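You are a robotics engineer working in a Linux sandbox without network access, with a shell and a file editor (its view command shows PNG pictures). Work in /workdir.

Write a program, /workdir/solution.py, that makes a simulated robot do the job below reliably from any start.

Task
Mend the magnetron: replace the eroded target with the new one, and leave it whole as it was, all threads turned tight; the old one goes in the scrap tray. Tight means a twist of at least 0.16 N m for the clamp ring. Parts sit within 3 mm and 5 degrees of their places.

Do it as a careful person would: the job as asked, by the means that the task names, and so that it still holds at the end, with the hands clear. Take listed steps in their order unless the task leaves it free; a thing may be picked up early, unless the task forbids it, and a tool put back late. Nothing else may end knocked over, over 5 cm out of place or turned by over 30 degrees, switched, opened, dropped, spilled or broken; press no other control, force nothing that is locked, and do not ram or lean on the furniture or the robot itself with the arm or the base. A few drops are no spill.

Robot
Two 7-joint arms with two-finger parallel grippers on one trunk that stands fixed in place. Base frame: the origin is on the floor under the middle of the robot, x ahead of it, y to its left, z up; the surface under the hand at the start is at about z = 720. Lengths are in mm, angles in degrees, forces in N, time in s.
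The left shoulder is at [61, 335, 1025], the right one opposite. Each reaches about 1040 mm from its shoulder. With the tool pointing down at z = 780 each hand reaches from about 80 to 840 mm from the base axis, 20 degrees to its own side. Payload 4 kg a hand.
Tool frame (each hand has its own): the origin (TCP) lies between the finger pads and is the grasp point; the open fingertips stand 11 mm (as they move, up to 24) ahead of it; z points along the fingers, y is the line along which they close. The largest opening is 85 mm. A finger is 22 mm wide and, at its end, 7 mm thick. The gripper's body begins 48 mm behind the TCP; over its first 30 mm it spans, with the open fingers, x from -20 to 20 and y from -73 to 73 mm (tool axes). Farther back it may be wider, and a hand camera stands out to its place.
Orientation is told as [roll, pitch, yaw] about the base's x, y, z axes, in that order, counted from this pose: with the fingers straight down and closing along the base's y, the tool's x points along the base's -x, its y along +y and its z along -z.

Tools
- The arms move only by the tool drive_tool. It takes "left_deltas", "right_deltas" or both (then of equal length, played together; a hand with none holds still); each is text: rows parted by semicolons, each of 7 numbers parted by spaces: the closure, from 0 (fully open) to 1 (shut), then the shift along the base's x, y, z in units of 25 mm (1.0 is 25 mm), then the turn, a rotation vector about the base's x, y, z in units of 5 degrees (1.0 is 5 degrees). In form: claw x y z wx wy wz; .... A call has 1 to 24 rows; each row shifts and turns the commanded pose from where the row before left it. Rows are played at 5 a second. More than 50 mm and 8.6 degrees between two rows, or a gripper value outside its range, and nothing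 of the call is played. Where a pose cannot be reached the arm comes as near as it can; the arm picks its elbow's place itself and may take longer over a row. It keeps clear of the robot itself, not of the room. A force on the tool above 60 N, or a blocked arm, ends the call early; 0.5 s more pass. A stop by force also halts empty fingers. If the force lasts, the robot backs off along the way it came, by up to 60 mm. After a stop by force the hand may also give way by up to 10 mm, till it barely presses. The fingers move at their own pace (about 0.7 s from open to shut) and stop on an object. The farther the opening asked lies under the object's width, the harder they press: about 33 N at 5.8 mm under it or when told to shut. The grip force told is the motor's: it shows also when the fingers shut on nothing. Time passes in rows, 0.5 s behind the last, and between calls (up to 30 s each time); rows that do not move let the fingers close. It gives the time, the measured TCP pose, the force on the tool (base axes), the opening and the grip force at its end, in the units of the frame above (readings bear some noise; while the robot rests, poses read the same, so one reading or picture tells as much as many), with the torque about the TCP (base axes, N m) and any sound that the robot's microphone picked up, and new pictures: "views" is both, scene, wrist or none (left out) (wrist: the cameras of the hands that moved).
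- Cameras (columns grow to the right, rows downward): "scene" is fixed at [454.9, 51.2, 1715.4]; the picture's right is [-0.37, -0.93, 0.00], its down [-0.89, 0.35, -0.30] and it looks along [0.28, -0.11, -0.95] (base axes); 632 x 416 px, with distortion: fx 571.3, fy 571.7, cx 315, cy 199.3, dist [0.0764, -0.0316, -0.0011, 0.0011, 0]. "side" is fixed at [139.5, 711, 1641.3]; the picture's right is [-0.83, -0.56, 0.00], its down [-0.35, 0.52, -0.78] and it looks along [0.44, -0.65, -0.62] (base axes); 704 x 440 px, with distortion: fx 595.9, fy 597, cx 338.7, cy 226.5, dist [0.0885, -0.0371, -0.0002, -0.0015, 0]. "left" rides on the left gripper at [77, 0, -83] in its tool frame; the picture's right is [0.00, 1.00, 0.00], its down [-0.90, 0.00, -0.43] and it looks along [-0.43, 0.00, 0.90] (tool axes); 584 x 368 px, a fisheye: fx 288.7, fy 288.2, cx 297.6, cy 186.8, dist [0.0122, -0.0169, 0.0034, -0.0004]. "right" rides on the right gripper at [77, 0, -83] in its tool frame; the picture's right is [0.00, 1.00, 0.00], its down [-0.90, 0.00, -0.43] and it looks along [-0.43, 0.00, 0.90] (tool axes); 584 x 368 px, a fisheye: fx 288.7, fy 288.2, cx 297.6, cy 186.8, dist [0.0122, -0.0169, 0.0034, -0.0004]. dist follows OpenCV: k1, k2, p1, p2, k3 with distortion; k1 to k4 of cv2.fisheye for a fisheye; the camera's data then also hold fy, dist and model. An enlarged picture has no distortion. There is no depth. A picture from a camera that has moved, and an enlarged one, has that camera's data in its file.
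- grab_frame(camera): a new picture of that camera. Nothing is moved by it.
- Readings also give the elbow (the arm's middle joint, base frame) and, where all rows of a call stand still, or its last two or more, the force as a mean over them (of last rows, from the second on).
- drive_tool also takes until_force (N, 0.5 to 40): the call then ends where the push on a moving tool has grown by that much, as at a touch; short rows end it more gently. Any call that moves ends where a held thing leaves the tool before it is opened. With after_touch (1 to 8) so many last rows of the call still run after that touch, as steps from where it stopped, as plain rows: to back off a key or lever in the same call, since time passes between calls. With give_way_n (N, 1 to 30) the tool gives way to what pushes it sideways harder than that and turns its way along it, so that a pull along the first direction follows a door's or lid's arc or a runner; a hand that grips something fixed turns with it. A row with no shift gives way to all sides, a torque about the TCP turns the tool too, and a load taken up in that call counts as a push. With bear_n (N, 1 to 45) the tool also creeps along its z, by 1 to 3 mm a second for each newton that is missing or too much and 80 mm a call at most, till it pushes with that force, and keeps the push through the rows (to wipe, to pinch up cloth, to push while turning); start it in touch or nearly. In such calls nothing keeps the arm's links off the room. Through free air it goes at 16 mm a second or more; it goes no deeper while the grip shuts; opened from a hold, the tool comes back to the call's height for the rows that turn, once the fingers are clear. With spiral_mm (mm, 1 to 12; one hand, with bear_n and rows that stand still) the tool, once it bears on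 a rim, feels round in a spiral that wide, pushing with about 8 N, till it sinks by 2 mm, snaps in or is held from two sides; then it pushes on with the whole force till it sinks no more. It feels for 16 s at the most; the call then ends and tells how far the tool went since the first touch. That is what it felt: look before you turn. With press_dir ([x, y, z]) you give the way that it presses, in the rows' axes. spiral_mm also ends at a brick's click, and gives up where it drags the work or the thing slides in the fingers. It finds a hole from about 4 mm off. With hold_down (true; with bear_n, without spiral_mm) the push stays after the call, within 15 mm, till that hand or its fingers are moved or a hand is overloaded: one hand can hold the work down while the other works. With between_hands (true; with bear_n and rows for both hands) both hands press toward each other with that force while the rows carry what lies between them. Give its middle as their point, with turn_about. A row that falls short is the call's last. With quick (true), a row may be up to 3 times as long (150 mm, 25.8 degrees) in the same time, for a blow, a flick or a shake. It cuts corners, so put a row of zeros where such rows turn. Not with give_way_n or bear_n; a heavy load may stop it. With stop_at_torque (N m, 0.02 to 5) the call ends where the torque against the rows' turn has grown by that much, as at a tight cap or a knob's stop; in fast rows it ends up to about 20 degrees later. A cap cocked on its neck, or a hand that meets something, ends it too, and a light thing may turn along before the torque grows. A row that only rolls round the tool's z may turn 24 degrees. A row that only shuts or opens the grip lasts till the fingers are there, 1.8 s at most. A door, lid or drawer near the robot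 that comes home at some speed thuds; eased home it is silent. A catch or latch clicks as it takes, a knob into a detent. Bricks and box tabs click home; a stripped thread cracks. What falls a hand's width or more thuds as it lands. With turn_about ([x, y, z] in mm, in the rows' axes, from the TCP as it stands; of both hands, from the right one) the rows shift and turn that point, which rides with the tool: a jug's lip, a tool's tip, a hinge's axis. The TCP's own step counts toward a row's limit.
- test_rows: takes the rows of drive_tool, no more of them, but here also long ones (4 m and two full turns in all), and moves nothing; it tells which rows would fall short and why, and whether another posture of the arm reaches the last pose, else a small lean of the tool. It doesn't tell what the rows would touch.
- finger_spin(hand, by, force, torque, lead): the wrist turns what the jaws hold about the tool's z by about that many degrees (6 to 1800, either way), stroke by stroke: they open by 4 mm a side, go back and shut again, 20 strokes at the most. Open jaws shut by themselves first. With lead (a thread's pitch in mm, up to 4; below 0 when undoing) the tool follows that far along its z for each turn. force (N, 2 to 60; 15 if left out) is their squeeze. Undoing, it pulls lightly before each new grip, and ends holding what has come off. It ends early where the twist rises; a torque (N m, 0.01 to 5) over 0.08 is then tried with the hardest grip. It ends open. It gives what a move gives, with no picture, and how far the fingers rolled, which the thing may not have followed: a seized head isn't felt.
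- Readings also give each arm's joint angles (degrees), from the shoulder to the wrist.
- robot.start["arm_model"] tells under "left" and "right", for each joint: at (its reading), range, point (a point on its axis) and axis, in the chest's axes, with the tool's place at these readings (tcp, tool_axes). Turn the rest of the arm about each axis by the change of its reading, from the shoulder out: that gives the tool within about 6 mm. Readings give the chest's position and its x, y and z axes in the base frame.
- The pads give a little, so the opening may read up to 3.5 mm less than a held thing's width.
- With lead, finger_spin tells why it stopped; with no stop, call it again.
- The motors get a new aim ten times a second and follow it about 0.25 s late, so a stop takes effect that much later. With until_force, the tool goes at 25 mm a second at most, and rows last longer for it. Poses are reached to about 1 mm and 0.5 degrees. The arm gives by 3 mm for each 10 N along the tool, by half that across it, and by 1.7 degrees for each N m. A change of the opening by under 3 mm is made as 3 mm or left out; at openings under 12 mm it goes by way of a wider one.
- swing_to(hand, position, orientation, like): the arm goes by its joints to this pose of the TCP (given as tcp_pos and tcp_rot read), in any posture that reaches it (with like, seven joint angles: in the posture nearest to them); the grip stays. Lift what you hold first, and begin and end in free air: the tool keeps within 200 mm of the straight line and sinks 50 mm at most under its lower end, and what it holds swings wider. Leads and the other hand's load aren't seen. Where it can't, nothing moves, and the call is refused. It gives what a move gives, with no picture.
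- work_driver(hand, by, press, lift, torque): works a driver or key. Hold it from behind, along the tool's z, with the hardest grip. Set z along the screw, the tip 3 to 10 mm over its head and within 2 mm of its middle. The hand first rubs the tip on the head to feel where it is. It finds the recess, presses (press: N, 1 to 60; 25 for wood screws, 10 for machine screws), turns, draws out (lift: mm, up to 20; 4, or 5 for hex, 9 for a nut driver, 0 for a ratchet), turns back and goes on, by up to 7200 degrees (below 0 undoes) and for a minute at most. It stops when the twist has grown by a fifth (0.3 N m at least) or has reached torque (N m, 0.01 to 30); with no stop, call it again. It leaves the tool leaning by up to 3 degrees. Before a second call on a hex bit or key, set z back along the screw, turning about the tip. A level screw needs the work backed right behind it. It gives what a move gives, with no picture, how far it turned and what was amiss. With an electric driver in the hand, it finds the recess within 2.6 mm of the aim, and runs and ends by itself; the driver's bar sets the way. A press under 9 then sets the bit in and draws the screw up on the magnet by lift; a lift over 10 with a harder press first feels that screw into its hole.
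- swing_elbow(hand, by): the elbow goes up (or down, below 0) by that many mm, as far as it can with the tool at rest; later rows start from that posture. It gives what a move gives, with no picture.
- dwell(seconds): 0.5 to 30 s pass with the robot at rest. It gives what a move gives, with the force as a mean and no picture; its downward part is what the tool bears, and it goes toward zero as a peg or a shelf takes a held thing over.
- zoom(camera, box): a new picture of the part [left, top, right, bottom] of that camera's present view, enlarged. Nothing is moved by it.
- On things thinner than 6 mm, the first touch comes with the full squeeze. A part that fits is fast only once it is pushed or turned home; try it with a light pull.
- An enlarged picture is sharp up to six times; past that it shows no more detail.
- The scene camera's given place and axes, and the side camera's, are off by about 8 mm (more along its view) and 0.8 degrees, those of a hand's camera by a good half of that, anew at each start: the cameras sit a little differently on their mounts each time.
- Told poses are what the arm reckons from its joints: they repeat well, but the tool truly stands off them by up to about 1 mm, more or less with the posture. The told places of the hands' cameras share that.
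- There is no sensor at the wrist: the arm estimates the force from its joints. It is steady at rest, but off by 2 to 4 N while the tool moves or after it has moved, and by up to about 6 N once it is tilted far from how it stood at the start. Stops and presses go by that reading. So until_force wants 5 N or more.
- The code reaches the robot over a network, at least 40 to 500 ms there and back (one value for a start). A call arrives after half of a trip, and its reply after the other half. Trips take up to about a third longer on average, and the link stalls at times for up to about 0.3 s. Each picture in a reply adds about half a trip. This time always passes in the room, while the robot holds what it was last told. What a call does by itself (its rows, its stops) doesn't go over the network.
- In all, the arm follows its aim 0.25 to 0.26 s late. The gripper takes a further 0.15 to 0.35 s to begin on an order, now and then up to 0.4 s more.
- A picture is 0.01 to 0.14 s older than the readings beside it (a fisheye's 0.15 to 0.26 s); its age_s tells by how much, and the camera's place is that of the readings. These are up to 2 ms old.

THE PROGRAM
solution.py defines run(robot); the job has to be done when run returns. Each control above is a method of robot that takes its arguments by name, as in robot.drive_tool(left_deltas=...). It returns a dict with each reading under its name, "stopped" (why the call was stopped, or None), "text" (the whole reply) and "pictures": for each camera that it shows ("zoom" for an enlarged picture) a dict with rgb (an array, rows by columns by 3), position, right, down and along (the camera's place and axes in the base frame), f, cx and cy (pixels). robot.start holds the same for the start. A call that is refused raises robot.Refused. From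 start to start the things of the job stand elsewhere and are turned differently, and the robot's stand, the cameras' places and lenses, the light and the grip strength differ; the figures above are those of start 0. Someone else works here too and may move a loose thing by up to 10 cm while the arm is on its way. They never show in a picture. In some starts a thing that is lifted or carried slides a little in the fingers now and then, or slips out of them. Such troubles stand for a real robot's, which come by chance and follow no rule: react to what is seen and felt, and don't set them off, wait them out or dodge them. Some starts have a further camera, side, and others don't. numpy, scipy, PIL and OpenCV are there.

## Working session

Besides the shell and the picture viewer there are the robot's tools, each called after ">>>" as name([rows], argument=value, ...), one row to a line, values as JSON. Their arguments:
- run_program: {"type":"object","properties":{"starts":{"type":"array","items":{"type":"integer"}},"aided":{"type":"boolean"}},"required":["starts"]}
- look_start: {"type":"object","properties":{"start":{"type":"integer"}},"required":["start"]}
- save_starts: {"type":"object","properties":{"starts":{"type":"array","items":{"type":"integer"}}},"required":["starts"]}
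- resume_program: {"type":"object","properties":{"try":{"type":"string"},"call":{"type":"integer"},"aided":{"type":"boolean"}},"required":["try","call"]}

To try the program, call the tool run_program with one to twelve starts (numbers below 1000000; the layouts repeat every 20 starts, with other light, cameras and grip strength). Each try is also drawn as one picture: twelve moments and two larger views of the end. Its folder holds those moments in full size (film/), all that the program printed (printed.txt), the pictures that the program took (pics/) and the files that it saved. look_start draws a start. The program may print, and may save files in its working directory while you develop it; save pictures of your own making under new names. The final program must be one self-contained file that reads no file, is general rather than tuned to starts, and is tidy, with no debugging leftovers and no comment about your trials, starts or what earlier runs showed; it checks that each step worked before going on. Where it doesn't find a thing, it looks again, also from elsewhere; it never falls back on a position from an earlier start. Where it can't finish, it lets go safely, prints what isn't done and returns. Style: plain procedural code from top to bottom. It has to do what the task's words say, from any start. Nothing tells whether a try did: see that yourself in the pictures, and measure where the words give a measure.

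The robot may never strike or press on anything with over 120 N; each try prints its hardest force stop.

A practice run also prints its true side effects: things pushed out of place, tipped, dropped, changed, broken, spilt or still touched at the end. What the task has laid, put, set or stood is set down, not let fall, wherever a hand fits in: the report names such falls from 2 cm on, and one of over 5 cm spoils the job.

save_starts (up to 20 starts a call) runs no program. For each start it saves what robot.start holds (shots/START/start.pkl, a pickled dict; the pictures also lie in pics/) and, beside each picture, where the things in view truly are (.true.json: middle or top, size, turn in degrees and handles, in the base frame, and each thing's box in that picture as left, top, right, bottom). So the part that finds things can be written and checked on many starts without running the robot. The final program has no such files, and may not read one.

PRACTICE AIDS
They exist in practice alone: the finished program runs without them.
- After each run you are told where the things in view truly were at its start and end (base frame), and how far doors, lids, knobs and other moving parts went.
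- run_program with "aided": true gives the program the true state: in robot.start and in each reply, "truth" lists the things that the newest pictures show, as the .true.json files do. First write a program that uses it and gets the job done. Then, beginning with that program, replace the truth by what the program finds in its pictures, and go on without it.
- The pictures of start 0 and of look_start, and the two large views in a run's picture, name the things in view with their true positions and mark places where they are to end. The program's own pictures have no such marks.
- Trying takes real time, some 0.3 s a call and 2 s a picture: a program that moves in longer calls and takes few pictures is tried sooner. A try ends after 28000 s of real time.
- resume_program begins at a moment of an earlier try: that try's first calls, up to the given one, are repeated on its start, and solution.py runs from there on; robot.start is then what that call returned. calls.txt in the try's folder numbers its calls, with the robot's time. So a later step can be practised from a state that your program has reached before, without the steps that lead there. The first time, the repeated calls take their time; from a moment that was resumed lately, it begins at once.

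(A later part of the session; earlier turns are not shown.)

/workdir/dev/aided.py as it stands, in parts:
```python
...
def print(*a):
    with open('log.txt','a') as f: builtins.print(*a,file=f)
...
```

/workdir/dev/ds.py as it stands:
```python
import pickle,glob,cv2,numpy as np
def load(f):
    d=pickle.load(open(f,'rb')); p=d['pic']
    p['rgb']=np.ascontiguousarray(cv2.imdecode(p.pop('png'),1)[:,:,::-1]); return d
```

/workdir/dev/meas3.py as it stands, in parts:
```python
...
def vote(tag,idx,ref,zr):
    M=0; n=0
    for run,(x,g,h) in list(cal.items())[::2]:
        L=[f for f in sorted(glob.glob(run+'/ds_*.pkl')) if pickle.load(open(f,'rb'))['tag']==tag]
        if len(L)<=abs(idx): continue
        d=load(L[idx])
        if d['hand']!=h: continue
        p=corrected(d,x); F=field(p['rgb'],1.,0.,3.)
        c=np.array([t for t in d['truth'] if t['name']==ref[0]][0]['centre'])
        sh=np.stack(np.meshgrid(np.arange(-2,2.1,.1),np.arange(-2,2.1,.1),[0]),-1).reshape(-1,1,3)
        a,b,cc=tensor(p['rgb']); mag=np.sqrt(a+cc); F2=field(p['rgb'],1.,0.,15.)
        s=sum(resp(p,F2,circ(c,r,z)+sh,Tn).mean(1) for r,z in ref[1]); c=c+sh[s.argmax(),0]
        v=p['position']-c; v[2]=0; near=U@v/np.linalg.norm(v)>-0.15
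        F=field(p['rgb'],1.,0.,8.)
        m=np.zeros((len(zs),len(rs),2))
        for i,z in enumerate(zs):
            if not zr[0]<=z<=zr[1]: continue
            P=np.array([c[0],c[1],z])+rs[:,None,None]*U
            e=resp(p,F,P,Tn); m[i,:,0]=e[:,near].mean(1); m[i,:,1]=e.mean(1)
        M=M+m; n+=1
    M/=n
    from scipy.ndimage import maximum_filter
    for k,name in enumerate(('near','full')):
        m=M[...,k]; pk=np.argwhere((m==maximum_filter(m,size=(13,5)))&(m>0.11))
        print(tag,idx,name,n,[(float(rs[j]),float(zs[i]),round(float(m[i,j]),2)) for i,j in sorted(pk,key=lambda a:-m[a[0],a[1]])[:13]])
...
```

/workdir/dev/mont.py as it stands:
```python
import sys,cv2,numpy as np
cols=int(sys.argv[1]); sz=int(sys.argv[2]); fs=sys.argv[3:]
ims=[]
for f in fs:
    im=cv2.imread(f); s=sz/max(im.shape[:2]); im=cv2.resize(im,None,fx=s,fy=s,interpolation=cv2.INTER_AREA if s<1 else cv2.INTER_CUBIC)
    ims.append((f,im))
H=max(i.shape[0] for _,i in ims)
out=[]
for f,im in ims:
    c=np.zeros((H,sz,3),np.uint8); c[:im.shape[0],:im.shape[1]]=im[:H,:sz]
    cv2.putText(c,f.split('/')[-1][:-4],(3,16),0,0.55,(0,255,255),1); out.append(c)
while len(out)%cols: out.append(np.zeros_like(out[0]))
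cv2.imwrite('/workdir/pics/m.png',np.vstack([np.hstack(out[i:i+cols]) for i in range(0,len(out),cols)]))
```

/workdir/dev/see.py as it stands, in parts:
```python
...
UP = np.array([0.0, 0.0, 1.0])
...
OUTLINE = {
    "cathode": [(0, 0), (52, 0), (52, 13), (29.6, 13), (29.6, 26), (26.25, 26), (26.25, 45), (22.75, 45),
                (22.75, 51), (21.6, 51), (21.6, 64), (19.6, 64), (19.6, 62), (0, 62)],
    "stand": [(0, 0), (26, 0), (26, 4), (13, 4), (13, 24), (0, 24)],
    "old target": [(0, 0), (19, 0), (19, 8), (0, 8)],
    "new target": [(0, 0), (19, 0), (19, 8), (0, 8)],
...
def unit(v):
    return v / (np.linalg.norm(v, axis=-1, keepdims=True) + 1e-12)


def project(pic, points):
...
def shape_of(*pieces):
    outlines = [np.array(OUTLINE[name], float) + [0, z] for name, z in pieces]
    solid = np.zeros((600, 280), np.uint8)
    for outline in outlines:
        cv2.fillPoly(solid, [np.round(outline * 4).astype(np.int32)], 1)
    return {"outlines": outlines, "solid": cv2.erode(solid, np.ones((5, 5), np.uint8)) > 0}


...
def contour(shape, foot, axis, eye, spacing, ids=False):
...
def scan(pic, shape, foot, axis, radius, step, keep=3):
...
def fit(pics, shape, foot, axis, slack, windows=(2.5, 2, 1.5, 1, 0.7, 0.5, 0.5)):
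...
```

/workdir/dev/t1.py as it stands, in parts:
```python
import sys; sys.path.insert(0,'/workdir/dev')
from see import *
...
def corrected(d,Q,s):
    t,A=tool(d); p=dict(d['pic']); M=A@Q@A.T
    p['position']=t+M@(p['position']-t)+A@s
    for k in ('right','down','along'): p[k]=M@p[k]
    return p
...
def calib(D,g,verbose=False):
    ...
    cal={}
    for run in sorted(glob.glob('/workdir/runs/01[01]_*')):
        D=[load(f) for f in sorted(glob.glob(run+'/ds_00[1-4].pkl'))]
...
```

```bash
cd /workdir; cut -c1-260 runs/014_start0/log.txt | grep -v "^pre\|^undo"; echo; cut -c1-260 runs/014_start6/log.txt
```

```text
at         t 56.0 aim [360.  -86.6 751.  -90.   50. ] p [360.4, -85.6, 750.9] r [0.4, 50.1, -89.9] F [-0.3, 1.1, 1.6] op 76.4 j [-35.6, 74.8, -51.6, 131.8, -3.5, -5.3, 104.8] 
shut       t 58.2 aim [360.  -86.6 751.  -90.   50. ] p [360.2, -85.7, 751.1] r [0.3, 50.1, -89.9] F [-0.1, 0.9, 1.9] op 55.4 j [-35.6, 74.8, -51.6, 131.9, -3.5, -5.3, 104.8] 
    chimney [359.0, -81.0, 761.0] yaw -90.0 tilt 0 [744.0, 778.0]
turned     t 64.7 aim [360.  -66.  774.6 -90.  -40. ] p [360.3, -65.9, 773.7] r [0.4, -39.9, -90.3] F [-0.4, 0.3, -0.3] op 55.4 j [69.1, 58.2, 21.5, 84.5, 5.6, 72.0, 34.7] 
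    chimney [360.0, -81.0, 769.0] yaw 4.0 tilt 90 [741.0, 797.0]
down       t 69.4 aim [360.3 -64.9 752.3 -90.3 -39.9] p [360.3, -64.9, 752.3] r [0.4, -39.9, -90.3] F [0.2, -0.2, 1.0] op 55.4 j [69.3, 60.6, 21.9, 84.1, 4.4, 70.2, 34.7] stopped in row 5 (right hand): the force on the tool changed by as muc
    dz -0.2962666587138756
== chimney [364.0, -80.0, 746.0] yaw -30.0 tilt 85 [713.0, 779.0] want [360. -80. 748.]
== chimney [364.0, -80.0, 746.0] yaw -30.0 tilt 85 [713.0, 779.0]
at         t 99.7 aim [364.   -94.   749.86 -90.    50.  ] p [363.7, -94.6, 749.2] r [-0.1, 49.6, -90.1] F [-1.6, 1.0, 0.6] op 76.8 j [-39.3, 78.0, -55.9, 131.0, -62.6, -7.2, 165.2] 
shut       t 102.1 aim [364.   -94.   749.86 -90.    50.  ] p [363.5, -94.7, 749.4] r [0.0, 49.7, -89.9] F [-1.8, 0.7, 3.3] op 53.0 j [-39.4, 78.1, -56.0, 131.1, -62.5, -7.2, 165.3] 
    chimney [363.0, -80.0, 770.0] yaw -31.0 tilt 85 [737.0, 803.0]
turned     t 108.9 aim [360.   -76.14 773.   -90.   -40.  ] p [359.4, -77.6, 769.9] r [0.1, -40.3, -90.1] F [0.4, 1.0, 0.7] op 52.3 j [79.7, 63.3, 42.4, 87.0, -11.1, 71.2, 50.4] 
    chimney [360.0, -81.0, 751.0] yaw 82.0 tilt 175 [731.0, 771.0]
down       t 112.4 aim [360.8 -76.7 756.2 -90.1 -40.2] p [360.8, -76.7, 756.2] r [0.1, -40.2, -90.1] F [0.2, 0.2, 0.8] op 52.3 j [79.4, 64.9, 42.1, 86.6, -11.9, 70.2, 50.3] stopped in row 3 (right hand): the force on the tool changed by as muc
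    dz 5.2000000000000455
== chimney [360.0, -81.0, 751.0] yaw 82.0 tilt 175 [731.0, 771.0] want [360. -80. 737.]
== chimney [360.0, -81.0, 751.0] yaw 82.0 tilt 175 [731.0, 771.0]
at         t 135.8 aim [360.  -85.6 765.  -90.   50. ] p [359.7, -84.6, 766.5] r [-0.2, 50.1, -89.9] F [-1.3, 0.0, 0.6] op 76.0 j [-38.8, 77.0, -58.9, 132.1, -65.5, -8.6, 165.4] 
shut       t 138.1 aim [360.  -85.6 765.  -90.   50. ] p [359.6, -84.9, 766.6] r [-0.2, 50.1, -89.9] F [-1.2, 0.4, 0.5] op 50.3 j [-38.9, 77.0, -58.9, 132.1, -65.5, -8.6, 165.4] 
    chimney [359.0, -82.0, 762.0] yaw 82.0 tilt 180 [745.0, 779.0]
turned     t 144.8 aim [360.  -66.  774.6 -90.  -40. ] p [359.4, -66.6, 774.9] r [0.1, -39.8, -90.1] F [-0.2, 0.7, 0.3] op 50.3 j [78.5, 62.1, 39.5, 85.2, -8.8, 72.4, 47.8] 
    chimney [360.0, -96.0, 771.0] yaw 1.0 tilt 90 [739.0, 802.0]
down       t 149.2 aim [360.  -66.  748.6 -90.  -40. ] p [359.4, -65.1, 750.4] r [0.0, -40.0, -90.0] F [0.2, 0.7, 2.8] op 50.3 j [78.3, 65.1, 39.2, 84.4, -10.4, 70.9, 47.7] 
    dz -2.196266658713853
== chimney [359.0, -94.0, 746.0] yaw -33.0 tilt 85 [714.0, 779.0] want [360. -80. 748.]
== chimney [359.0, -94.0, 746.0] yaw -33.0 tilt 85 [714.0, 779.0]
at         t 179.8 aim [ 359.   -108.    749.86  -90.     50.  ] p [358.1, -107.9, 750.0] r [-0.2, 50.1, -90.1] F [-0.1, 1.1, -0.1] op 76.4 j [-41.1, 76.7, -53.8, 131.8, -64.3, -4.5, 168.6] 
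shut       t 182.0 aim [ 359.   -108.    749.86  -90.     50.  ] p [358.0, -108.1, 750.1] r [-0.2, 50.0, -90.1] F [-0.5, 0.9, 0.4] op 55.0 j [-41.1, 76.6, -53.8, 131.9, -64.3, -4.4, 168.5] 
    chimney [357.0, -94.0, 770.0] yaw -32.0 tilt 85 [738.0, 803.0]
turned     t 188.0 aim [360.   -76.14 773.   -90.   -40.  ] p [359.5, -74.8, 773.7] r [0.0, -40.0, -90.0] F [0.0, 0.4, 0.5] op 55.0 j [80.2, 63.3, 43.5, 86.8, -11.9, 71.8, 51.3] 
    chimney [360.0, -81.0, 758.0] yaw -82.0 tilt 5 [738.0, 777.0]
down       t 191.8 aim [359.6 -76.5 752.9 -90.1 -40.1] p [359.6, -76.5, 752.9] r [0.1, -40.1, -90.1] F [-0.5, 1.3, -0.6] op 55.0 j [80.0, 65.5, 43.0, 86.8, -13.1, 70.0, 51.1] stopped in row 5 (right hand): the force on the tool changed by as muc
    dz 1.8999999999999773
== chimney [361.0, -80.0, 737.0] yaw -80.0 tilt 0 [720.0, 754.0] want [360. -80. 737.]
at         t 263.6 aim [361.  -86.6 762.  -90.   50. ] p [361.2, -86.1, 762.6] r [0.4, 49.7, -89.7] F [-1.7, 0.9, 1.2] op 79.6 j [-38.8, 77.5, -58.7, 132.1, -61.6, -9.3, 162.0] 
shut       t 265.6 aim [361.  -86.6 762.  -90.   50. ] p [361.3, -86.3, 762.2] r [0.4, 49.7, -89.8] F [-1.7, 0.5, 1.2] op 58.9 j [-38.9, 77.5, -58.7, 132.1, -61.5, -9.4, 162.0] 
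    shield [360.0, -82.0, 774.0] yaw -90.0 tilt 0 [745.0, 803.0]
turned     t 271.5 aim [360.  -67.  776.2 -90.  -40. ] p [360.3, -67.6, 777.0] r [0.5, -40.4, -90.4] F [-0.8, 0.3, -1.7] op 58.9 j [79.4, 62.8, 41.2, 84.9, -9.7, 73.1, 48.7] 
    shield [360.0, -81.0, 772.0] yaw -13.0 tilt 90 [742.0, 802.0]
down       t 275.6 aim [359.9 -67.7 754.2 -90.1 -40.2] p [359.9, -67.7, 754.2] r [0.1, -40.2, -90.1] F [0.7, 1.0, -1.7] op 58.9 j [79.1, 65.2, 40.8, 84.9, -11.4, 71.2, 48.9] stopped in row 5 (right hand): the force on the tool changed by as muc
    dz 0.0037333412861926263
== shield [364.0, -81.0, 750.0] yaw 0.0 tilt 90 [716.0, 783.0] want [360.  -80.  749.6]
== shield [364.0, -81.0, 750.0] yaw 0.0 tilt 90 [716.0, 783.0]
at         t 306.4 aim [364.   -94.   753.86 -90.    50.  ] p [364.6, -93.5, 754.4] r [0.0, 50.0, -90.2] F [-0.2, 1.2, 0.8] op 79.2 j [-39.8, 78.1, -57.0, 131.1, -65.7, -7.7, 167.9] 
shut       t 308.3 aim [364.   -94.   753.86 -90.    50.  ] p [364.7, -93.6, 754.3] r [-0.1, 50.0, -90.2] F [-0.4, 1.6, 0.5] op 58.5 j [-39.8, 78.1, -57.0, 131.1, -65.7, -7.6, 167.9] 
    shield [364.0, -81.0, 774.0] yaw 0.0 tilt 90 [741.0, 807.0]
turned     t 314.3 aim [360.   -76.14 784.   -90.   -40.  ] p [360.6, -75.4, 783.3] r [0.6, -40.1, -90.3] F [-0.4, 1.3, -3.2] op 58.5 j [79.4, 61.4, 41.4, 86.9, -9.1, 71.9, 49.2] 
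    shield [361.0, -81.0, 771.0] yaw 83.0 tilt 179 [742.0, 801.0]
down       t 318.3 aim [361.1 -75.9 762.  -90.3 -40. ] p [361.1, -75.9, 762.0] r [0.4, -40.0, -90.3] F [-0.5, -0.1, -2.7] op 58.5 j [78.9, 63.7, 40.9, 86.7, -10.5, 70.2, 49.3] stopped in row 5 (right hand): the force on the tool changed by as muc
    dz 0.0
== shield [361.0, -81.0, 771.0] yaw 83.0 tilt 179 [742.0, 801.0] want [360. -80. 749.]
== shield [361.0, -81.0, 771.0] yaw 83.0 tilt 179 [742.0, 801.0]
at         t 341.1 aim [361.  -85.6 784.  -90.   50. ] p [360.9, -84.9, 785.1] r [0.0, 50.1, -89.8] F [-1.6, 1.5, 0.1] op 79.2 j [-38.9, 73.4, -59.9, 132.5, -74.5, -6.8, 171.7] 
shut       t 343.3 aim [361.  -85.6 784.  -90.   50. ] p [361.2, -85.0, 785.2] r [0.0, 50.0, -89.8] F [-1.4, 1.3, 0.4] op 58.5 j [-38.9, 73.4, -59.9, 132.5, -74.8, -6.8, 171.9] 
    shield [360.0, -81.0, 774.0] yaw 83.0 tilt 180 [744.0, 803.0]
turned     t 349.3 aim [360.  -67.  776.2 -90.  -40. ] p [359.9, -65.6, 777.6] r [0.1, -39.9, -90.0] F [-1.5, 0.2, -2.6] op 58.5 j [76.9, 61.1, 36.4, 84.9, -6.1, 72.5, 45.5] 
    shield [360.0, -102.0, 774.0] yaw 0.0 tilt 90 [740.0, 807.0]
down       t 353.6 aim [359.  -65.7 753.6 -89.8 -40.1] p [359.0, -65.7, 753.6] r [-0.2, -40.1, -89.8] F [-0.9, 0.4, -2.2] op 58.5 j [76.3, 63.5, 35.1, 84.4, -6.7, 70.8, 44.8] stopped in row 5 (right hand): the force on the tool changed by as muc
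    dz -0.5962666587138301
== shield [359.0, -102.0, 749.0] yaw 0.0 tilt 90 [716.0, 782.0] want [360.  -80.  749.6]
== shield [359.0, -102.0, 749.0] yaw 0.0 tilt 90 [716.0, 782.0]
at         t 383.6 aim [ 359.   -115.    752.86  -90.     50.  ] p [359.6, -114.6, 751.9] r [-0.1, 50.1, -90.2] F [-1.7, 0.2, 0.1] op 79.2 j [-41.2, 74.7, -51.8, 131.7, -66.2, -1.6, 170.6] 
shut       t 385.9 aim [ 359.   -115.    752.86  -90.     50.  ] p [359.6, -114.8, 752.0] r [-0.1, 50.1, -90.2] F [-1.9, 0.6, 0.5] op 58.5 j [-41.3, 74.8, -51.9, 131.7, -66.0, -1.6, 170.5] 
    shield [359.0, -102.0, 773.0] yaw 0.0 tilt 90 [740.0, 807.0]
turned     t 392.1 aim [360.   -76.14 784.   -90.   -40.  ] p [360.9, -76.7, 782.7] r [0.4, -40.0, -90.2] F [-0.9, 0.6, -2.5] op 58.5 j [79.9, 61.8, 42.7, 87.2, -10.2, 71.8, 50.4] 
    shield [361.0, -80.0, 770.0] yaw -82.0 tilt 0 [740.0, 799.0]
down       t 395.8 aim [360.8 -77.  762.7 -90.2 -39.9] p [360.8, -77.0, 762.7] r [0.4, -39.9, -90.2] F [0.0, 0.2, -2.4] op 58.5 j [79.2, 63.6, 41.4, 87.2, -10.9, 69.9, 49.8] stopped in row 5 (right hand): the force on the tool changed by as muc
    dz 0.7000000000000455
== shield [361.0, -80.0, 749.0] yaw -82.0 tilt 0 [720.0, 778.0] want [360. -80. 749.]
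at         t 542.4 aim [600.  -44.6 805.5 -90.   50. ] p [601.2, -44.4, 805.7] r [-0.3, 49.8, -90.2] F [-1.5, 1.4, 1.3] op 71.0 j [-16.6, 65.4, -40.8, 84.4, -22.7, 36.7, 105.9] 
shut       t 544.5 aim [600.  -44.6 805.5 -90.   50. ] p [600.7, -44.1, 805.9] r [-0.4, 49.8, -90.2] F [-1.5, 1.2, 1.1] op 49.5 j [-16.6, 65.3, -40.8, 84.5, -22.8, 36.7, 105.9] 
    ring [600.0, -40.0, 814.0] yaw 2.0 tilt 0 [805.0, 824.0]
turned     t 550.1 aim [360.  -64.5 771.6 -90.  -40. ] p [361.7, -65.2, 771.8] r [0.0, -40.0, -90.0] F [-0.8, 0.0, -0.4] op 49.5 j [64.4, 57.7, 13.5, 83.7, 11.5, 73.0, 29.6] 
    ring [361.0, -81.0, 767.0] yaw 0.0 tilt 90 [741.0, 793.0]
down       t 554.0 aim [361.3 -64.6 749.4 -90.  -40. ] p [361.3, -64.6, 749.4] r [-0.3, -40.0, -90.0] F [-0.2, 0.3, 0.3] op 49.5 j [64.7, 60.2, 14.1, 83.3, 10.4, 71.1, 29.7] stopped in row 5 (right hand): the force on the tool changed by as muc
    dz -0.19626665871385285
== ring [364.0, -81.0, 745.0] yaw 0.0 tilt 90 [716.0, 774.0] want [360. -80. 745.]
== ring [364.0, -81.0, 745.0] yaw 0.0 tilt 90 [716.0, 774.0]
at         t 583.8 aim [364.   -96.5  748.86 -90.    50.  ] p [363.5, -97.1, 749.9] r [0.1, 49.9, -90.0] F [-1.1, 0.4, 1.5] op 69.8 j [-39.9, 78.1, -55.9, 131.2, -63.2, -7.1, 166.3] 
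shut       t 586.2 aim [364.   -96.5  748.86 -90.    50.  ] p [363.4, -97.1, 750.1] r [0.1, 49.9, -90.0] F [-1.5, 0.4, 1.5] op 49.1 j [-40.0, 78.1, -55.9, 131.2, -63.2, -7.1, 166.3] 
    ring [363.0, -81.0, 769.0] yaw 0.0 tilt 90 [741.0, 797.0]
turned     t 592.2 aim [360.   -76.14 767.   -90.   -40.  ] p [359.6, -76.7, 767.7] r [0.3, -40.0, -90.1] F [-0.1, 0.2, -0.7] op 49.1 j [80.6, 64.0, 43.9, 87.2, -12.6, 70.9, 51.5] 
    ring [360.0, -83.0, 751.0] yaw -8.0 tilt 180 [742.0, 761.0]
down       t 596.1 aim [360.4 -76.7 745.9 -90.1 -39.9] p [360.4, -76.7, 745.9] r [0.3, -39.9, -90.1] F [-0.2, 0.1, 0.7] op 49.1 j [79.8, 66.0, 42.6, 86.9, -13.3, 69.0, 50.8] stopped in row 5 (right hand): the force on the tool changed by as muc
    dz 0.8999999999999773
== ring [360.0, -83.0, 751.0] yaw -8.0 tilt 180 [742.0, 761.0] want [360.  -80.  729.5]
== ring [360.0, -83.0, 751.0] yaw -8.0 tilt 180 [742.0, 761.0]
at         t 618.8 aim [360.  -87.6 766.5 -90.   50. ] p [359.4, -86.4, 767.0] r [-0.1, 49.8, -90.0] F [-1.6, 0.7, 1.4] op 71.0 j [-39.2, 77.3, -59.6, 132.4, -65.6, -9.7, 165.3] 
shut       t 621.3 aim [360.  -87.6 766.5 -90.   50. ] p [359.2, -86.2, 766.9] r [-0.1, 49.8, -90.1] F [-1.8, 0.8, 1.6] op 0.0 j [-39.3, 77.4, -59.7, 132.4, -65.5, -9.8, 165.3] 
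    ring [360.0, -83.0, 751.0] yaw -8.0 tilt 180 [742.0, 761.0]
turned     t 628.1 aim [360.  -64.5 771.6 -90.  -40. ] p [359.5, -63.6, 770.6] r [-0.2, -40.1, -90.1] F [-0.9, 0.1, -0.3] op 0.0 j [78.8, 63.4, 40.5, 84.2, -10.1, 73.2, 48.5] 
    ring [360.0, -83.0, 751.0] yaw -8.0 tilt 180 [742.0, 761.0]
down       t 632.7 aim [359.9 -64.  750.1 -90.1 -40.1] p [359.9, -64.0, 750.1] r [-0.2, -40.1, -90.1] F [0.7, 0.5, 1.7] op 0.0 j [78.2, 65.4, 39.3, 83.9, -10.6, 71.4, 47.8] stopped in row 5 (right hand): the force on the tool changed by as muc
    dz 0.5037333412861926
== ring [358.0, -65.0, 730.0] yaw -5.0 tilt 180 [720.0, 739.0] want [360. -80. 745.]
== ring [358.0, -65.0, 730.0] yaw -5.0 tilt 180 [720.0, 739.0]
at         t 664.3 aim [355.6 -83.7 740.5 -89.8  50.1] p [355.6, -83.7, 740.5] r [0.2, 50.1, -89.8] F [-0.7, -0.1, 6.1] op 61.2 j [-39.0, 82.5, -57.7, 132.0, -52.9, -12.0, 157.1] stopped in row 7 (right hand): the force on the tool changed by as muc
shut       t 666.1 aim [355.6 -83.7 740.5 -89.8  50.1] p [356.9, -84.4, 742.2] r [0.2, 50.2, -89.6] F [-1.1, -1.4, 12.8] op 49.5 j [-38.8, 81.5, -57.1, 131.7, -53.1, -10.6, 157.1] 
    ring [356.0, -65.0, 749.0] yaw -5.0 tilt 180 [740.0, 759.0]
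turned     t 672.6 aim [360.   -76.14 767.   -89.8  -40.  ] p [360.7, -75.1, 766.2] r [0.6, -40.1, -90.0] F [-0.7, 1.2, 3.0] op 49.5 j [83.5, 66.7, 50.0, 87.1, -17.9, 72.1, 56.3] 
    ring [361.0, -88.0, 746.0] yaw -1.0 tilt 101 [717.0, 775.0]
down       t 676.2 aim [363.2 -72.  754.8 -90.4 -40.2] p [363.2, -72.0, 754.8] r [1.4, -40.2, -90.4] F [0.3, 1.2, 0.0] op 49.1 j [83.1, 67.9, 49.0, 86.2, -17.8, 71.3, 54.9] stopped in row 4 (right hand): the force on the tool changed by as muc
    dz 9.799999999999955
== ring [356.0, -83.0, 745.0] yaw 0.0 tilt 90 [717.0, 773.0] want [360.  -80.  729.5]
at         t 744.5 aim [362.  -86.6 746.  -90.   50. ] p [361.4, -86.6, 746.2] r [-0.5, 49.8, -90.4] F [-1.0, 1.2, 1.1] op 57.7 j [-38.5, 79.7, -56.7, 131.1, -57.0, -9.1, 159.5] 
shut       t 746.6 aim [362.  -86.6 746.  -90.   50. ] p [361.5, -86.9, 746.4] r [-0.3, 49.8, -90.3] F [-1.5, 1.2, 1.2] op 37.4 j [-38.6, 79.7, -56.9, 131.2, -57.0, -9.2, 159.5] 
    old target [360.0, -82.0, 749.0] yaw -99.0 tilt 0 [745.0, 753.0]
turned     t 753.6 aim [360.  -58.  765.6 -90.  -40. ] p [358.6, -58.2, 765.9] r [0.0, -40.1, -90.3] F [-0.3, 0.0, -1.0] op 37.4 j [80.8, 65.5, 44.2, 83.2, -13.8, 74.2, 50.9] 
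    old target [359.0, -81.0, 761.0] yaw -180.0 tilt 90 [739.0, 782.0]
down       t 758.5 aim [358.8 -57.6 744.4 -90.2 -40.1] p [358.8, -57.6, 744.4] r [0.0, -40.1, -90.2] F [-0.6, -0.3, 0.5] op 37.4 j [80.5, 67.9, 43.8, 82.8, -15.2, 72.8, 50.7] stopped in row 5 (right hand): the force on the tool changed by as muc
    dz 0.8037333412861472
== old target [355.0, -80.0, 739.0] yaw 180.0 tilt 90 [715.0, 763.0] want [360. -80. 739.]
== old target [355.0, -80.0, 739.0] yaw 180.0 tilt 90 [715.0, 763.0]
at         t 789.0 aim [ 355.   -102.    742.86  -90.     50.  ] p [354.9, -102.4, 742.1] r [-0.1, 49.9, -90.1] F [-0.9, 1.3, 1.3] op 58.5 j [-41.0, 79.6, -55.0, 132.2, -56.6, -7.8, 161.8] 
shut       t 791.0 aim [ 355.   -102.    742.86  -90.     50.  ] p [355.4, -102.6, 743.6] r [0.2, 50.1, -90.0] F [-0.3, 0.3, 4.3] op 37.4 j [-41.3, 79.9, -55.4, 132.3, -56.5, -8.2, 161.8] 
    old target [355.0, -81.0, 762.0] yaw 180.0 tilt 90 [738.0, 786.0]
turned     t 797.1 aim [360.   -76.14 768.   -90.   -40.  ] p [360.0, -75.7, 768.3] r [0.3, -40.0, -90.2] F [-0.5, 0.1, -1.2] op 37.4 j [81.0, 64.4, 45.0, 87.0, -13.5, 71.3, 52.3] 
    old target [360.0, -81.0, 745.0] yaw 109.0 tilt 180 [741.0, 750.0]
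down       t 800.9 aim [359.8 -76.3 746.7 -90.3 -39.9] p [359.8, -76.3, 746.7] r [0.1, -39.9, -90.3] F [-0.5, 1.2, 0.2] op 37.4 j [80.1, 66.4, 43.5, 86.6, -14.2, 69.6, 51.5] stopped in row 5 (right hand): the force on the tool changed by as muc
    dz 0.7000000000000455
== old target [360.0, -81.0, 724.0] yaw 109.0 tilt 180 [720.0, 728.0] want [360. -80. 724.]
== old target [360.0, -81.0, 724.0] yaw 109.0 tilt 180 [720.0, 728.0]

pre        t 42.2 aim [360.   151.56 809.57  90.    50.  ] p [359.7, 151.8, 809.6] r [0.1, 50.0, 90.1] F [3.6, -0.7, -0.8] op 76.3 j [-49.5, 64.7, -56.7, 132.2, 1.7, 11.1, 99.0] 
at         t 45.4 aim [360.  105.6 751.   90.   50. ] p [360.2, 105.2, 750.5] r [0.1, 50.0, 90.1] F [2.7, 0.3, -0.6] op 76.3 j [-38.7, 74.0, -50.6, 131.6, 4.0, -1.9, 99.2] 
shut       t 47.2 aim [360.  105.6 751.   90.   50. ] p [360.0, 105.3, 750.7] r [0.2, 50.0, 90.1] F [2.7, 0.2, -0.5] op 55.2 j [-38.7, 74.0, -50.6, 131.6, 4.0, -1.9, 99.2] 
    chimney [359.0, 101.0, 762.0] yaw -90.0 tilt 0 [745.0, 779.0]
turned     t 52.5 aim [360.   86.  774.6  90.  -40. ] p [359.9, 86.9, 774.5] r [0.0, -40.2, 89.6] F [-0.8, -0.6, 1.6] op 55.2 j [64.5, 56.0, 14.8, 88.3, 11.9, 70.0, 30.5] 
    chimney [360.0, 100.0, 770.0] yaw 110.0 tilt 90 [742.0, 798.0]
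down       t 55.2 aim [360.3  87.2 752.2  89.6 -40.2] p [360.3, 87.2, 752.2] r [0.0, -40.2, 89.6] F [-1.3, 0.9, 0.4] op 55.2 j [64.2, 58.4, 14.3, 88.1, 11.8, 67.8, 29.7] stopped in row 5 (left hand): the force on the tool changed by as much
    dz -0.39626665871378464
== chimney [364.0, 102.0, 746.0] yaw -151.0 tilt 85 [713.0, 779.0] want [360. 100. 748.]
== chimney [364.0, 102.0, 746.0] yaw -151.0 tilt 85 [713.0, 779.0]
pre        t 77.4 aim [364.   161.96 808.42  90.    50.  ] p [363.7, 161.3, 807.9] r [0.6, 49.9, 90.3] F [3.1, -0.3, -1.0] op 76.3 j [-30.3, 48.7, -23.8, 131.6, -66.4, 33.9, 167.8] 
at         t 80.4 aim [364.   116.   749.86  90.    50.  ] p [364.0, 115.1, 749.4] r [0.6, 49.9, 90.3] F [4.3, -0.8, -0.3] op 76.3 j [-39.6, 73.1, -49.4, 130.6, -66.2, 1.4, 170.2] 
shut       t 82.3 aim [364.   116.   749.86  90.    50.  ] p [363.4, 115.1, 749.5] r [0.6, 49.9, 90.4] F [4.2, -0.8, -1.0] op 53.5 j [-39.8, 73.2, -49.7, 130.8, -66.2, 1.1, 170.1] 
    chimney [363.0, 102.0, 770.0] yaw -148.0 tilt 85 [738.0, 803.0]
turned     t 87.2 aim [360.    96.14 773.    90.   -40.  ] p [359.9, 94.4, 772.1] r [-0.2, -39.9, 90.4] F [0.5, 0.8, 0.3] op 53.5 j [78.3, 61.3, 40.6, 90.4, -8.9, 68.2, 49.6] 
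    chimney [360.0, 98.0, 759.0] yaw 98.0 tilt 175 [739.0, 779.0]
down       t 90.0 aim [359.9  94.4 750.6  90.4 -39.9] p [359.9, 94.4, 750.6] r [-0.1, -39.9, 90.4] F [-1.0, 0.6, 0.5] op 53.5 j [77.6, 63.3, 39.3, 90.1, -9.6, 66.4, 48.9] stopped in row 5 (left hand): the force on the tool changed by as much
    dz -0.39999999999997726
== chimney [360.0, 98.0, 759.0] yaw 98.0 tilt 175 [739.0, 779.0] want [360. 100. 737.]
== chimney [360.0, 98.0, 759.0] yaw 98.0 tilt 175 [739.0, 779.0]
pre        t 104.2 aim [360.   148.56 831.57  90.    50.  ] p [359.9, 148.4, 832.2] r [0.1, 49.7, 89.8] F [3.3, 0.0, -1.3] op 76.0 j [-12.5, 40.6, -2.8, 133.6, -74.0, 49.3, 171.9] 
at         t 107.8 aim [360.  102.6 773.   90.   50. ] p [359.8, 102.0, 773.9] r [0.0, 49.8, 89.9] F [3.3, -0.7, -1.1] op 76.0 j [-40.0, 72.2, -55.6, 132.5, -76.6, -3.1, 176.5] 
shut       t 109.4 aim [360.3 102.3 773.1  89.7  49.7] p [360.3, 102.3, 773.1] r [0.0, 49.7, 89.7] F [4.4, -0.3, -0.7] op 0.0 j [-39.4, 71.3, -54.4, 132.4, -76.7, -1.8, 176.5] stopped in row 1 (left hand): the held thing left the tool; the comman
    chimney [360.0, 98.0, 759.0] yaw 98.0 tilt 175 [739.0, 779.0]
turned     t 114.9 aim [360.   86.  774.6  89.7 -40. ] p [359.6, 86.4, 772.5] r [-0.2, -40.1, 89.9] F [-1.7, -0.4, 0.0] op 0.0 j [78.4, 61.5, 40.0, 89.0, -8.4, 69.3, 48.9] 
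    chimney [360.0, 98.0, 759.0] yaw 98.0 tilt 175 [739.0, 779.0]
down       t 118.4 aim [360.   86.  748.6  89.7 -40. ] p [360.2, 85.0, 750.5] r [-0.1, -39.9, 89.9] F [-0.4, 0.1, 6.1] op 0.0 j [78.2, 64.0, 39.7, 88.5, -10.1, 67.6, 49.1] 
    dz -2.09626665871383
== chimney [360.0, 88.0, 808.0] yaw 100.0 tilt 140 [774.0, 841.0] want [360. 100. 748.]
== chimney [-555.0, -91.0, 26.0] yaw -170.0 tilt 85 [-10.0, 62.0]
pre        t 143.6 aim [-555.    -31.04   88.42   90.     50.  ] p [37.4, 28.0, 761.7] r [3.9, -1.9, 122.0] F [1.5, 0.9, -0.5] op 76.0 j [96.8, 33.2, 9.6, 134.4, -38.3, 15.6, 6.3] 
at         t 145.2 aim [-555.    -77.     29.86   90.     50.  ] p [37.4, 28.0, 761.6] r [3.9, -1.9, 122.0] F [1.5, 1.0, -0.6] op 76.0 j [96.8, 33.3, 9.6, 134.4, -38.3, 15.6, 6.3] 
shut       t 147.1 aim [-555.    -77.     29.86   90.     50.  ] p [38.6, 28.1, 763.9] r [3.6, -1.5, 122.5] F [4.0, 2.7, 6.9] op 0.0 j [97.9, 32.7, 10.7, 134.6, -38.0, 15.7, 5.4] 
    chimney [-555.0, -91.0, 26.0] yaw -170.0 tilt 85 [-10.0, 62.0]
turned     t 153.1 aim [360.    96.14 773.    90.   -40.  ] p [458.5, 107.3, 1118.4] r [-22.1, -35.0, 130.9] F [-0.8, -0.2, 0.7] op 0.0 j [63.9, 46.9, 53.8, 46.7, 1.6, 117.8, 41.4] 
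    chimney [-555.0, -91.0, 26.0] yaw -170.0 tilt 85 [-10.0, 62.0]
down       t 155.7 aim [360.    96.14 747.    90.   -40.  ] p [458.1, 107.5, 1091.8] r [-22.1, -35.0, 130.8] F [-1.4, 1.0, 0.9] op 0.0 j [65.2, 47.1, 53.1, 51.8, 1.2, 113.4, 39.4] 
    dz 340.79999999999995
== chimney [-555.0, -91.0, 26.0] yaw -170.0 tilt 85 [-10.0, 62.0] want [360. 100. 737.]
pre        t 244.7 aim [600.   110.56 846.57  90.    50.  ] p [230.3, 183.8, 1231.3] r [50.8, 3.4, 176.9] F [2.4, 0.6, -2.0] op 79.6 j [19.5, -21.5, 29.1, 107.6, -40.5, 97.4, 8.7] 
at         t 247.8 aim [600.   64.6 788.   90.   50. ] p [229.5, 136.9, 1172.7] r [50.8, 3.4, 176.8] F [2.7, -0.5, -0.8] op 79.6 j [19.8, -21.2, 22.0, 119.3, -43.4, 84.0, 11.6] 
shut       t 249.6 aim [600.   64.6 788.   90.   50. ] p [229.6, 137.0, 1172.8] r [50.8, 3.4, 176.9] F [2.8, -0.5, -0.6] op 0.0 j [19.8, -21.2, 22.0, 119.3, -43.4, 84.0, 11.6] 
```

```bash
cd /workdir; cat > dev/show.py <<'E'
import sys,os; sys.path.insert(0,'/workdir/dev')
from ds import *
run,cols,size=sys.argv[1:4]; sel=sys.argv[4:]
os.system('rm -rf /workdir/pics/t; mkdir -p /workdir/pics/t'); fs=[]
for f in sorted(glob.glob('/workdir/runs/'+run+'/ds_*.pkl')):
    n=int(f[-7:-4]); tag=pickle.load(open(f,'rb'))['tag']
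    ok=not sel or any((s.split('-')[0].isdigit() and int(s.split('-')[0])<=n<=int(s.split('-')[-1])) or (not s[0].isdigit() and s in tag) for s in sel)
    if not ok: continue
    d=load(f); o='/workdir/pics/t/%s_%s.png'%(f[-7:-4],tag.replace(' ','_')); cv2.imwrite(o,d['pic']['rgb'][:,:,::-1]); fs.append(o)
os.system('python3 /workdir/dev/mont.py %s %s '%(cols,size)+' '.join(fs))
E
python3 dev/show.py 014_start0 8 240 turned bare
```

```text
(no output)
```

View /workdir/pics/m.png

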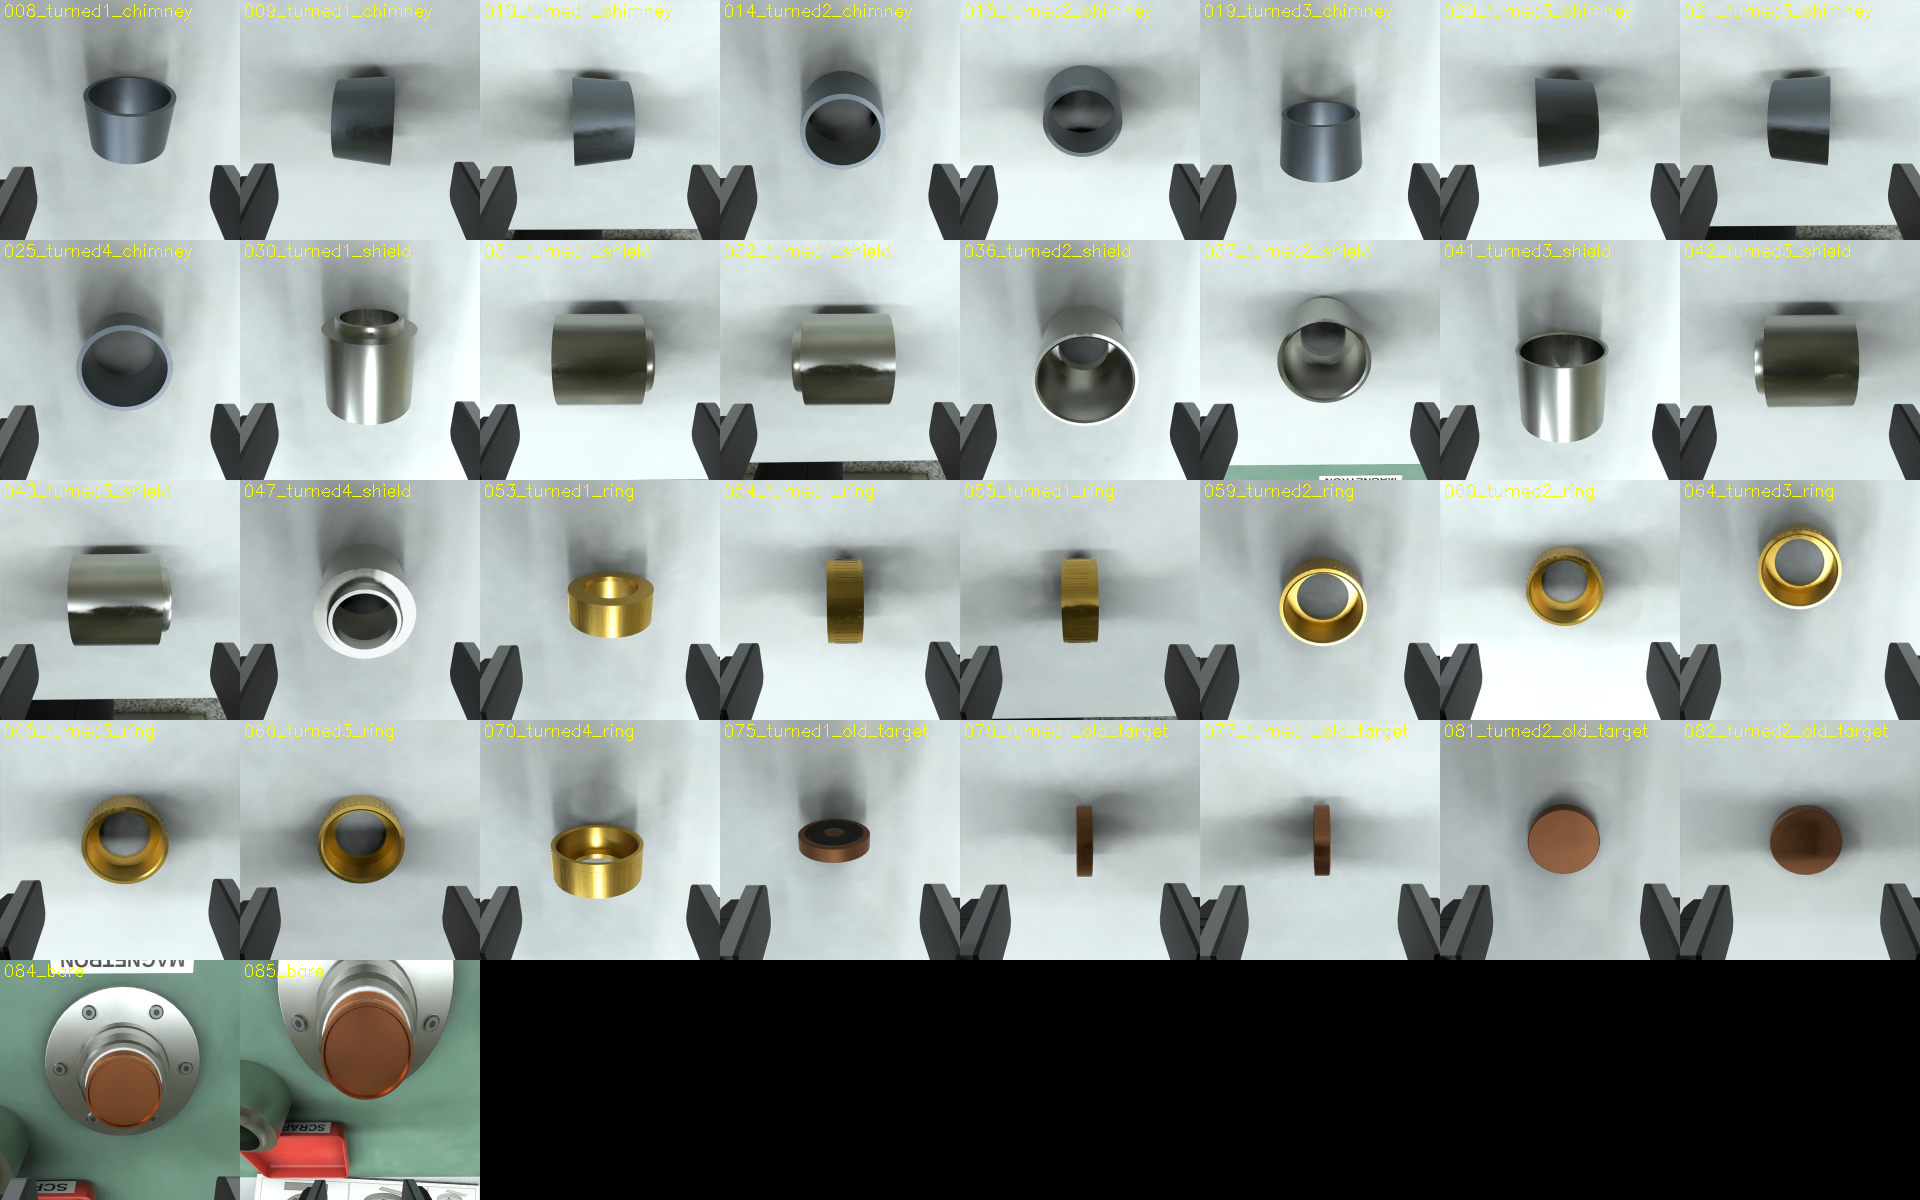

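```bash
cd /workdir; cat > dev/t2.py <<'E'
from t1 import *
run='/workdir/runs/014_start0'
cal=pickle.load(open('/workdir/dev/cal2.pkl','rb'))
D=[load(f) for f in sorted(glob.glob(run+'/ds_00[1-4].pkl'))]
Q,s,g,res,sc=calib(D,np.array([600,-40,720.])); print(s,g,res)
cal[run]=(Q,s,g,'right'); pickle.dump(cal,open('/workdir/dev/cal2.pkl','wb'))
Y=np.array([0,1,0.])
L=[(30,'shield',[364,-81,749.6],-Y),(31,'shield',[364,-81,749.6],-Y),(36,'shield',[361,-81,749],-UP),(47,'shield',[361,-80,749],UP),
   (53,'ring',[364,-81,745],-Y),(59,'ring',[360,-83,729.5],-UP),(70,'ring',[356,-83,745],Y),(8,'chimney',[364,-80,746.4],unit(-Y+UP*.087)),(14,'chimney',[360,-81,737],-UP),(84,'cathode',[600,-40,752],UP),(85,'cathode',[600,-40,752],UP),(75,'old target',[355,-80,739],-Y)]
ims=[]
for n,name,c,a in L:
    d=load(run+'/ds_%03d.pkl'%n); p=corrected(d,Q,s); S=shape_of((name,0)); H=max(z for r,z in OUTLINE[name]); f=np.array(c)-a*H/2
    sc,f2,a2=fit([p],S,scan(p,S,f,a,4,1)[0][1],a,[3,3,1,2,2]); print(n,name,round(sc,2),f2-f,a2)
    u=project(p,f+a*H/2); k=3 if name!='cathode' else 2
    q=dict(p); w=480*1.0/ (1.55 if name!='cathode' else 1.3); M=np.array([[480/w,0,240-u[0]*480/w],[0,480/w,240-u[1]*480/w]])
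    im=cv2.warpAffine(p['rgb'][:,:,::-1],M,(480,480),flags=cv2.INTER_CUBIC)
    P,T=contour(S,f2,a2,p['position'],4)
    for v in project(p,P)@M[:,:2].T+M[:,2]: cv2.circle(im,(int(v[0]*16),int(v[1]*16)),14,(0,0,255) if name in('shield','chimney') else (255,255,0),-1,cv2.LINE_AA,4)
    ims.append(im)
cv2.imwrite('/workdir/pics/m.png',np.vstack([np.hstack(ims[i:i+4]) for i in (0,4,8)]))
E
cd dev; python3 t2.py
```

```text
[ 0.65 -1.55 -1.39] [600.44 -39.08 720.  ] [[ 0.15 -0.17  0.32]
 [-0.01  0.15 -0.07]
 [ 0.03 -0.02 -0.11]
 [-0.16  0.03 -0.14]]
30 shield 0.23 [ 0.12 -1.61 -0.18] [ 0. -1.  0.]
31 shield 0.39 [ 0.02 -2.04 -0.54] [-0.01 -1.    0.03]
36 shield 0.41 [0.1  1.15 0.83] [ 0.  0. -1.]
47 shield 0.62 [0.12 1.02 0.48] [ 0. -0.  1.]
53 ring 0.45 [-0.    1.35  0.12] [ 0.01 -1.   -0.  ]
59 ring 0.58 [0.45 1.95 0.29] [ 0. -0. -1.]
70 ring 0.5 [0.92 0.87 0.12] [-0.01  1.   -0.  ]
8 chimney 0.21 [0.15 4.29 0.38] [-0.01 -1.    0.06]
14 chimney 0.73 [ 0.43  0.11 -0.19] [-0.  0. -1.]
84 cathode 0.52 [ 1.06  0.8  -1.18] [-0.01  0.    1.  ]
85 cathode 0.34 [ 0.21  0.28 -0.73] [-0.01  0.    1.  ]
75 old target 0.67 [ 0.28  0.46 -0.37] [ 0.01 -1.    0.01]
```

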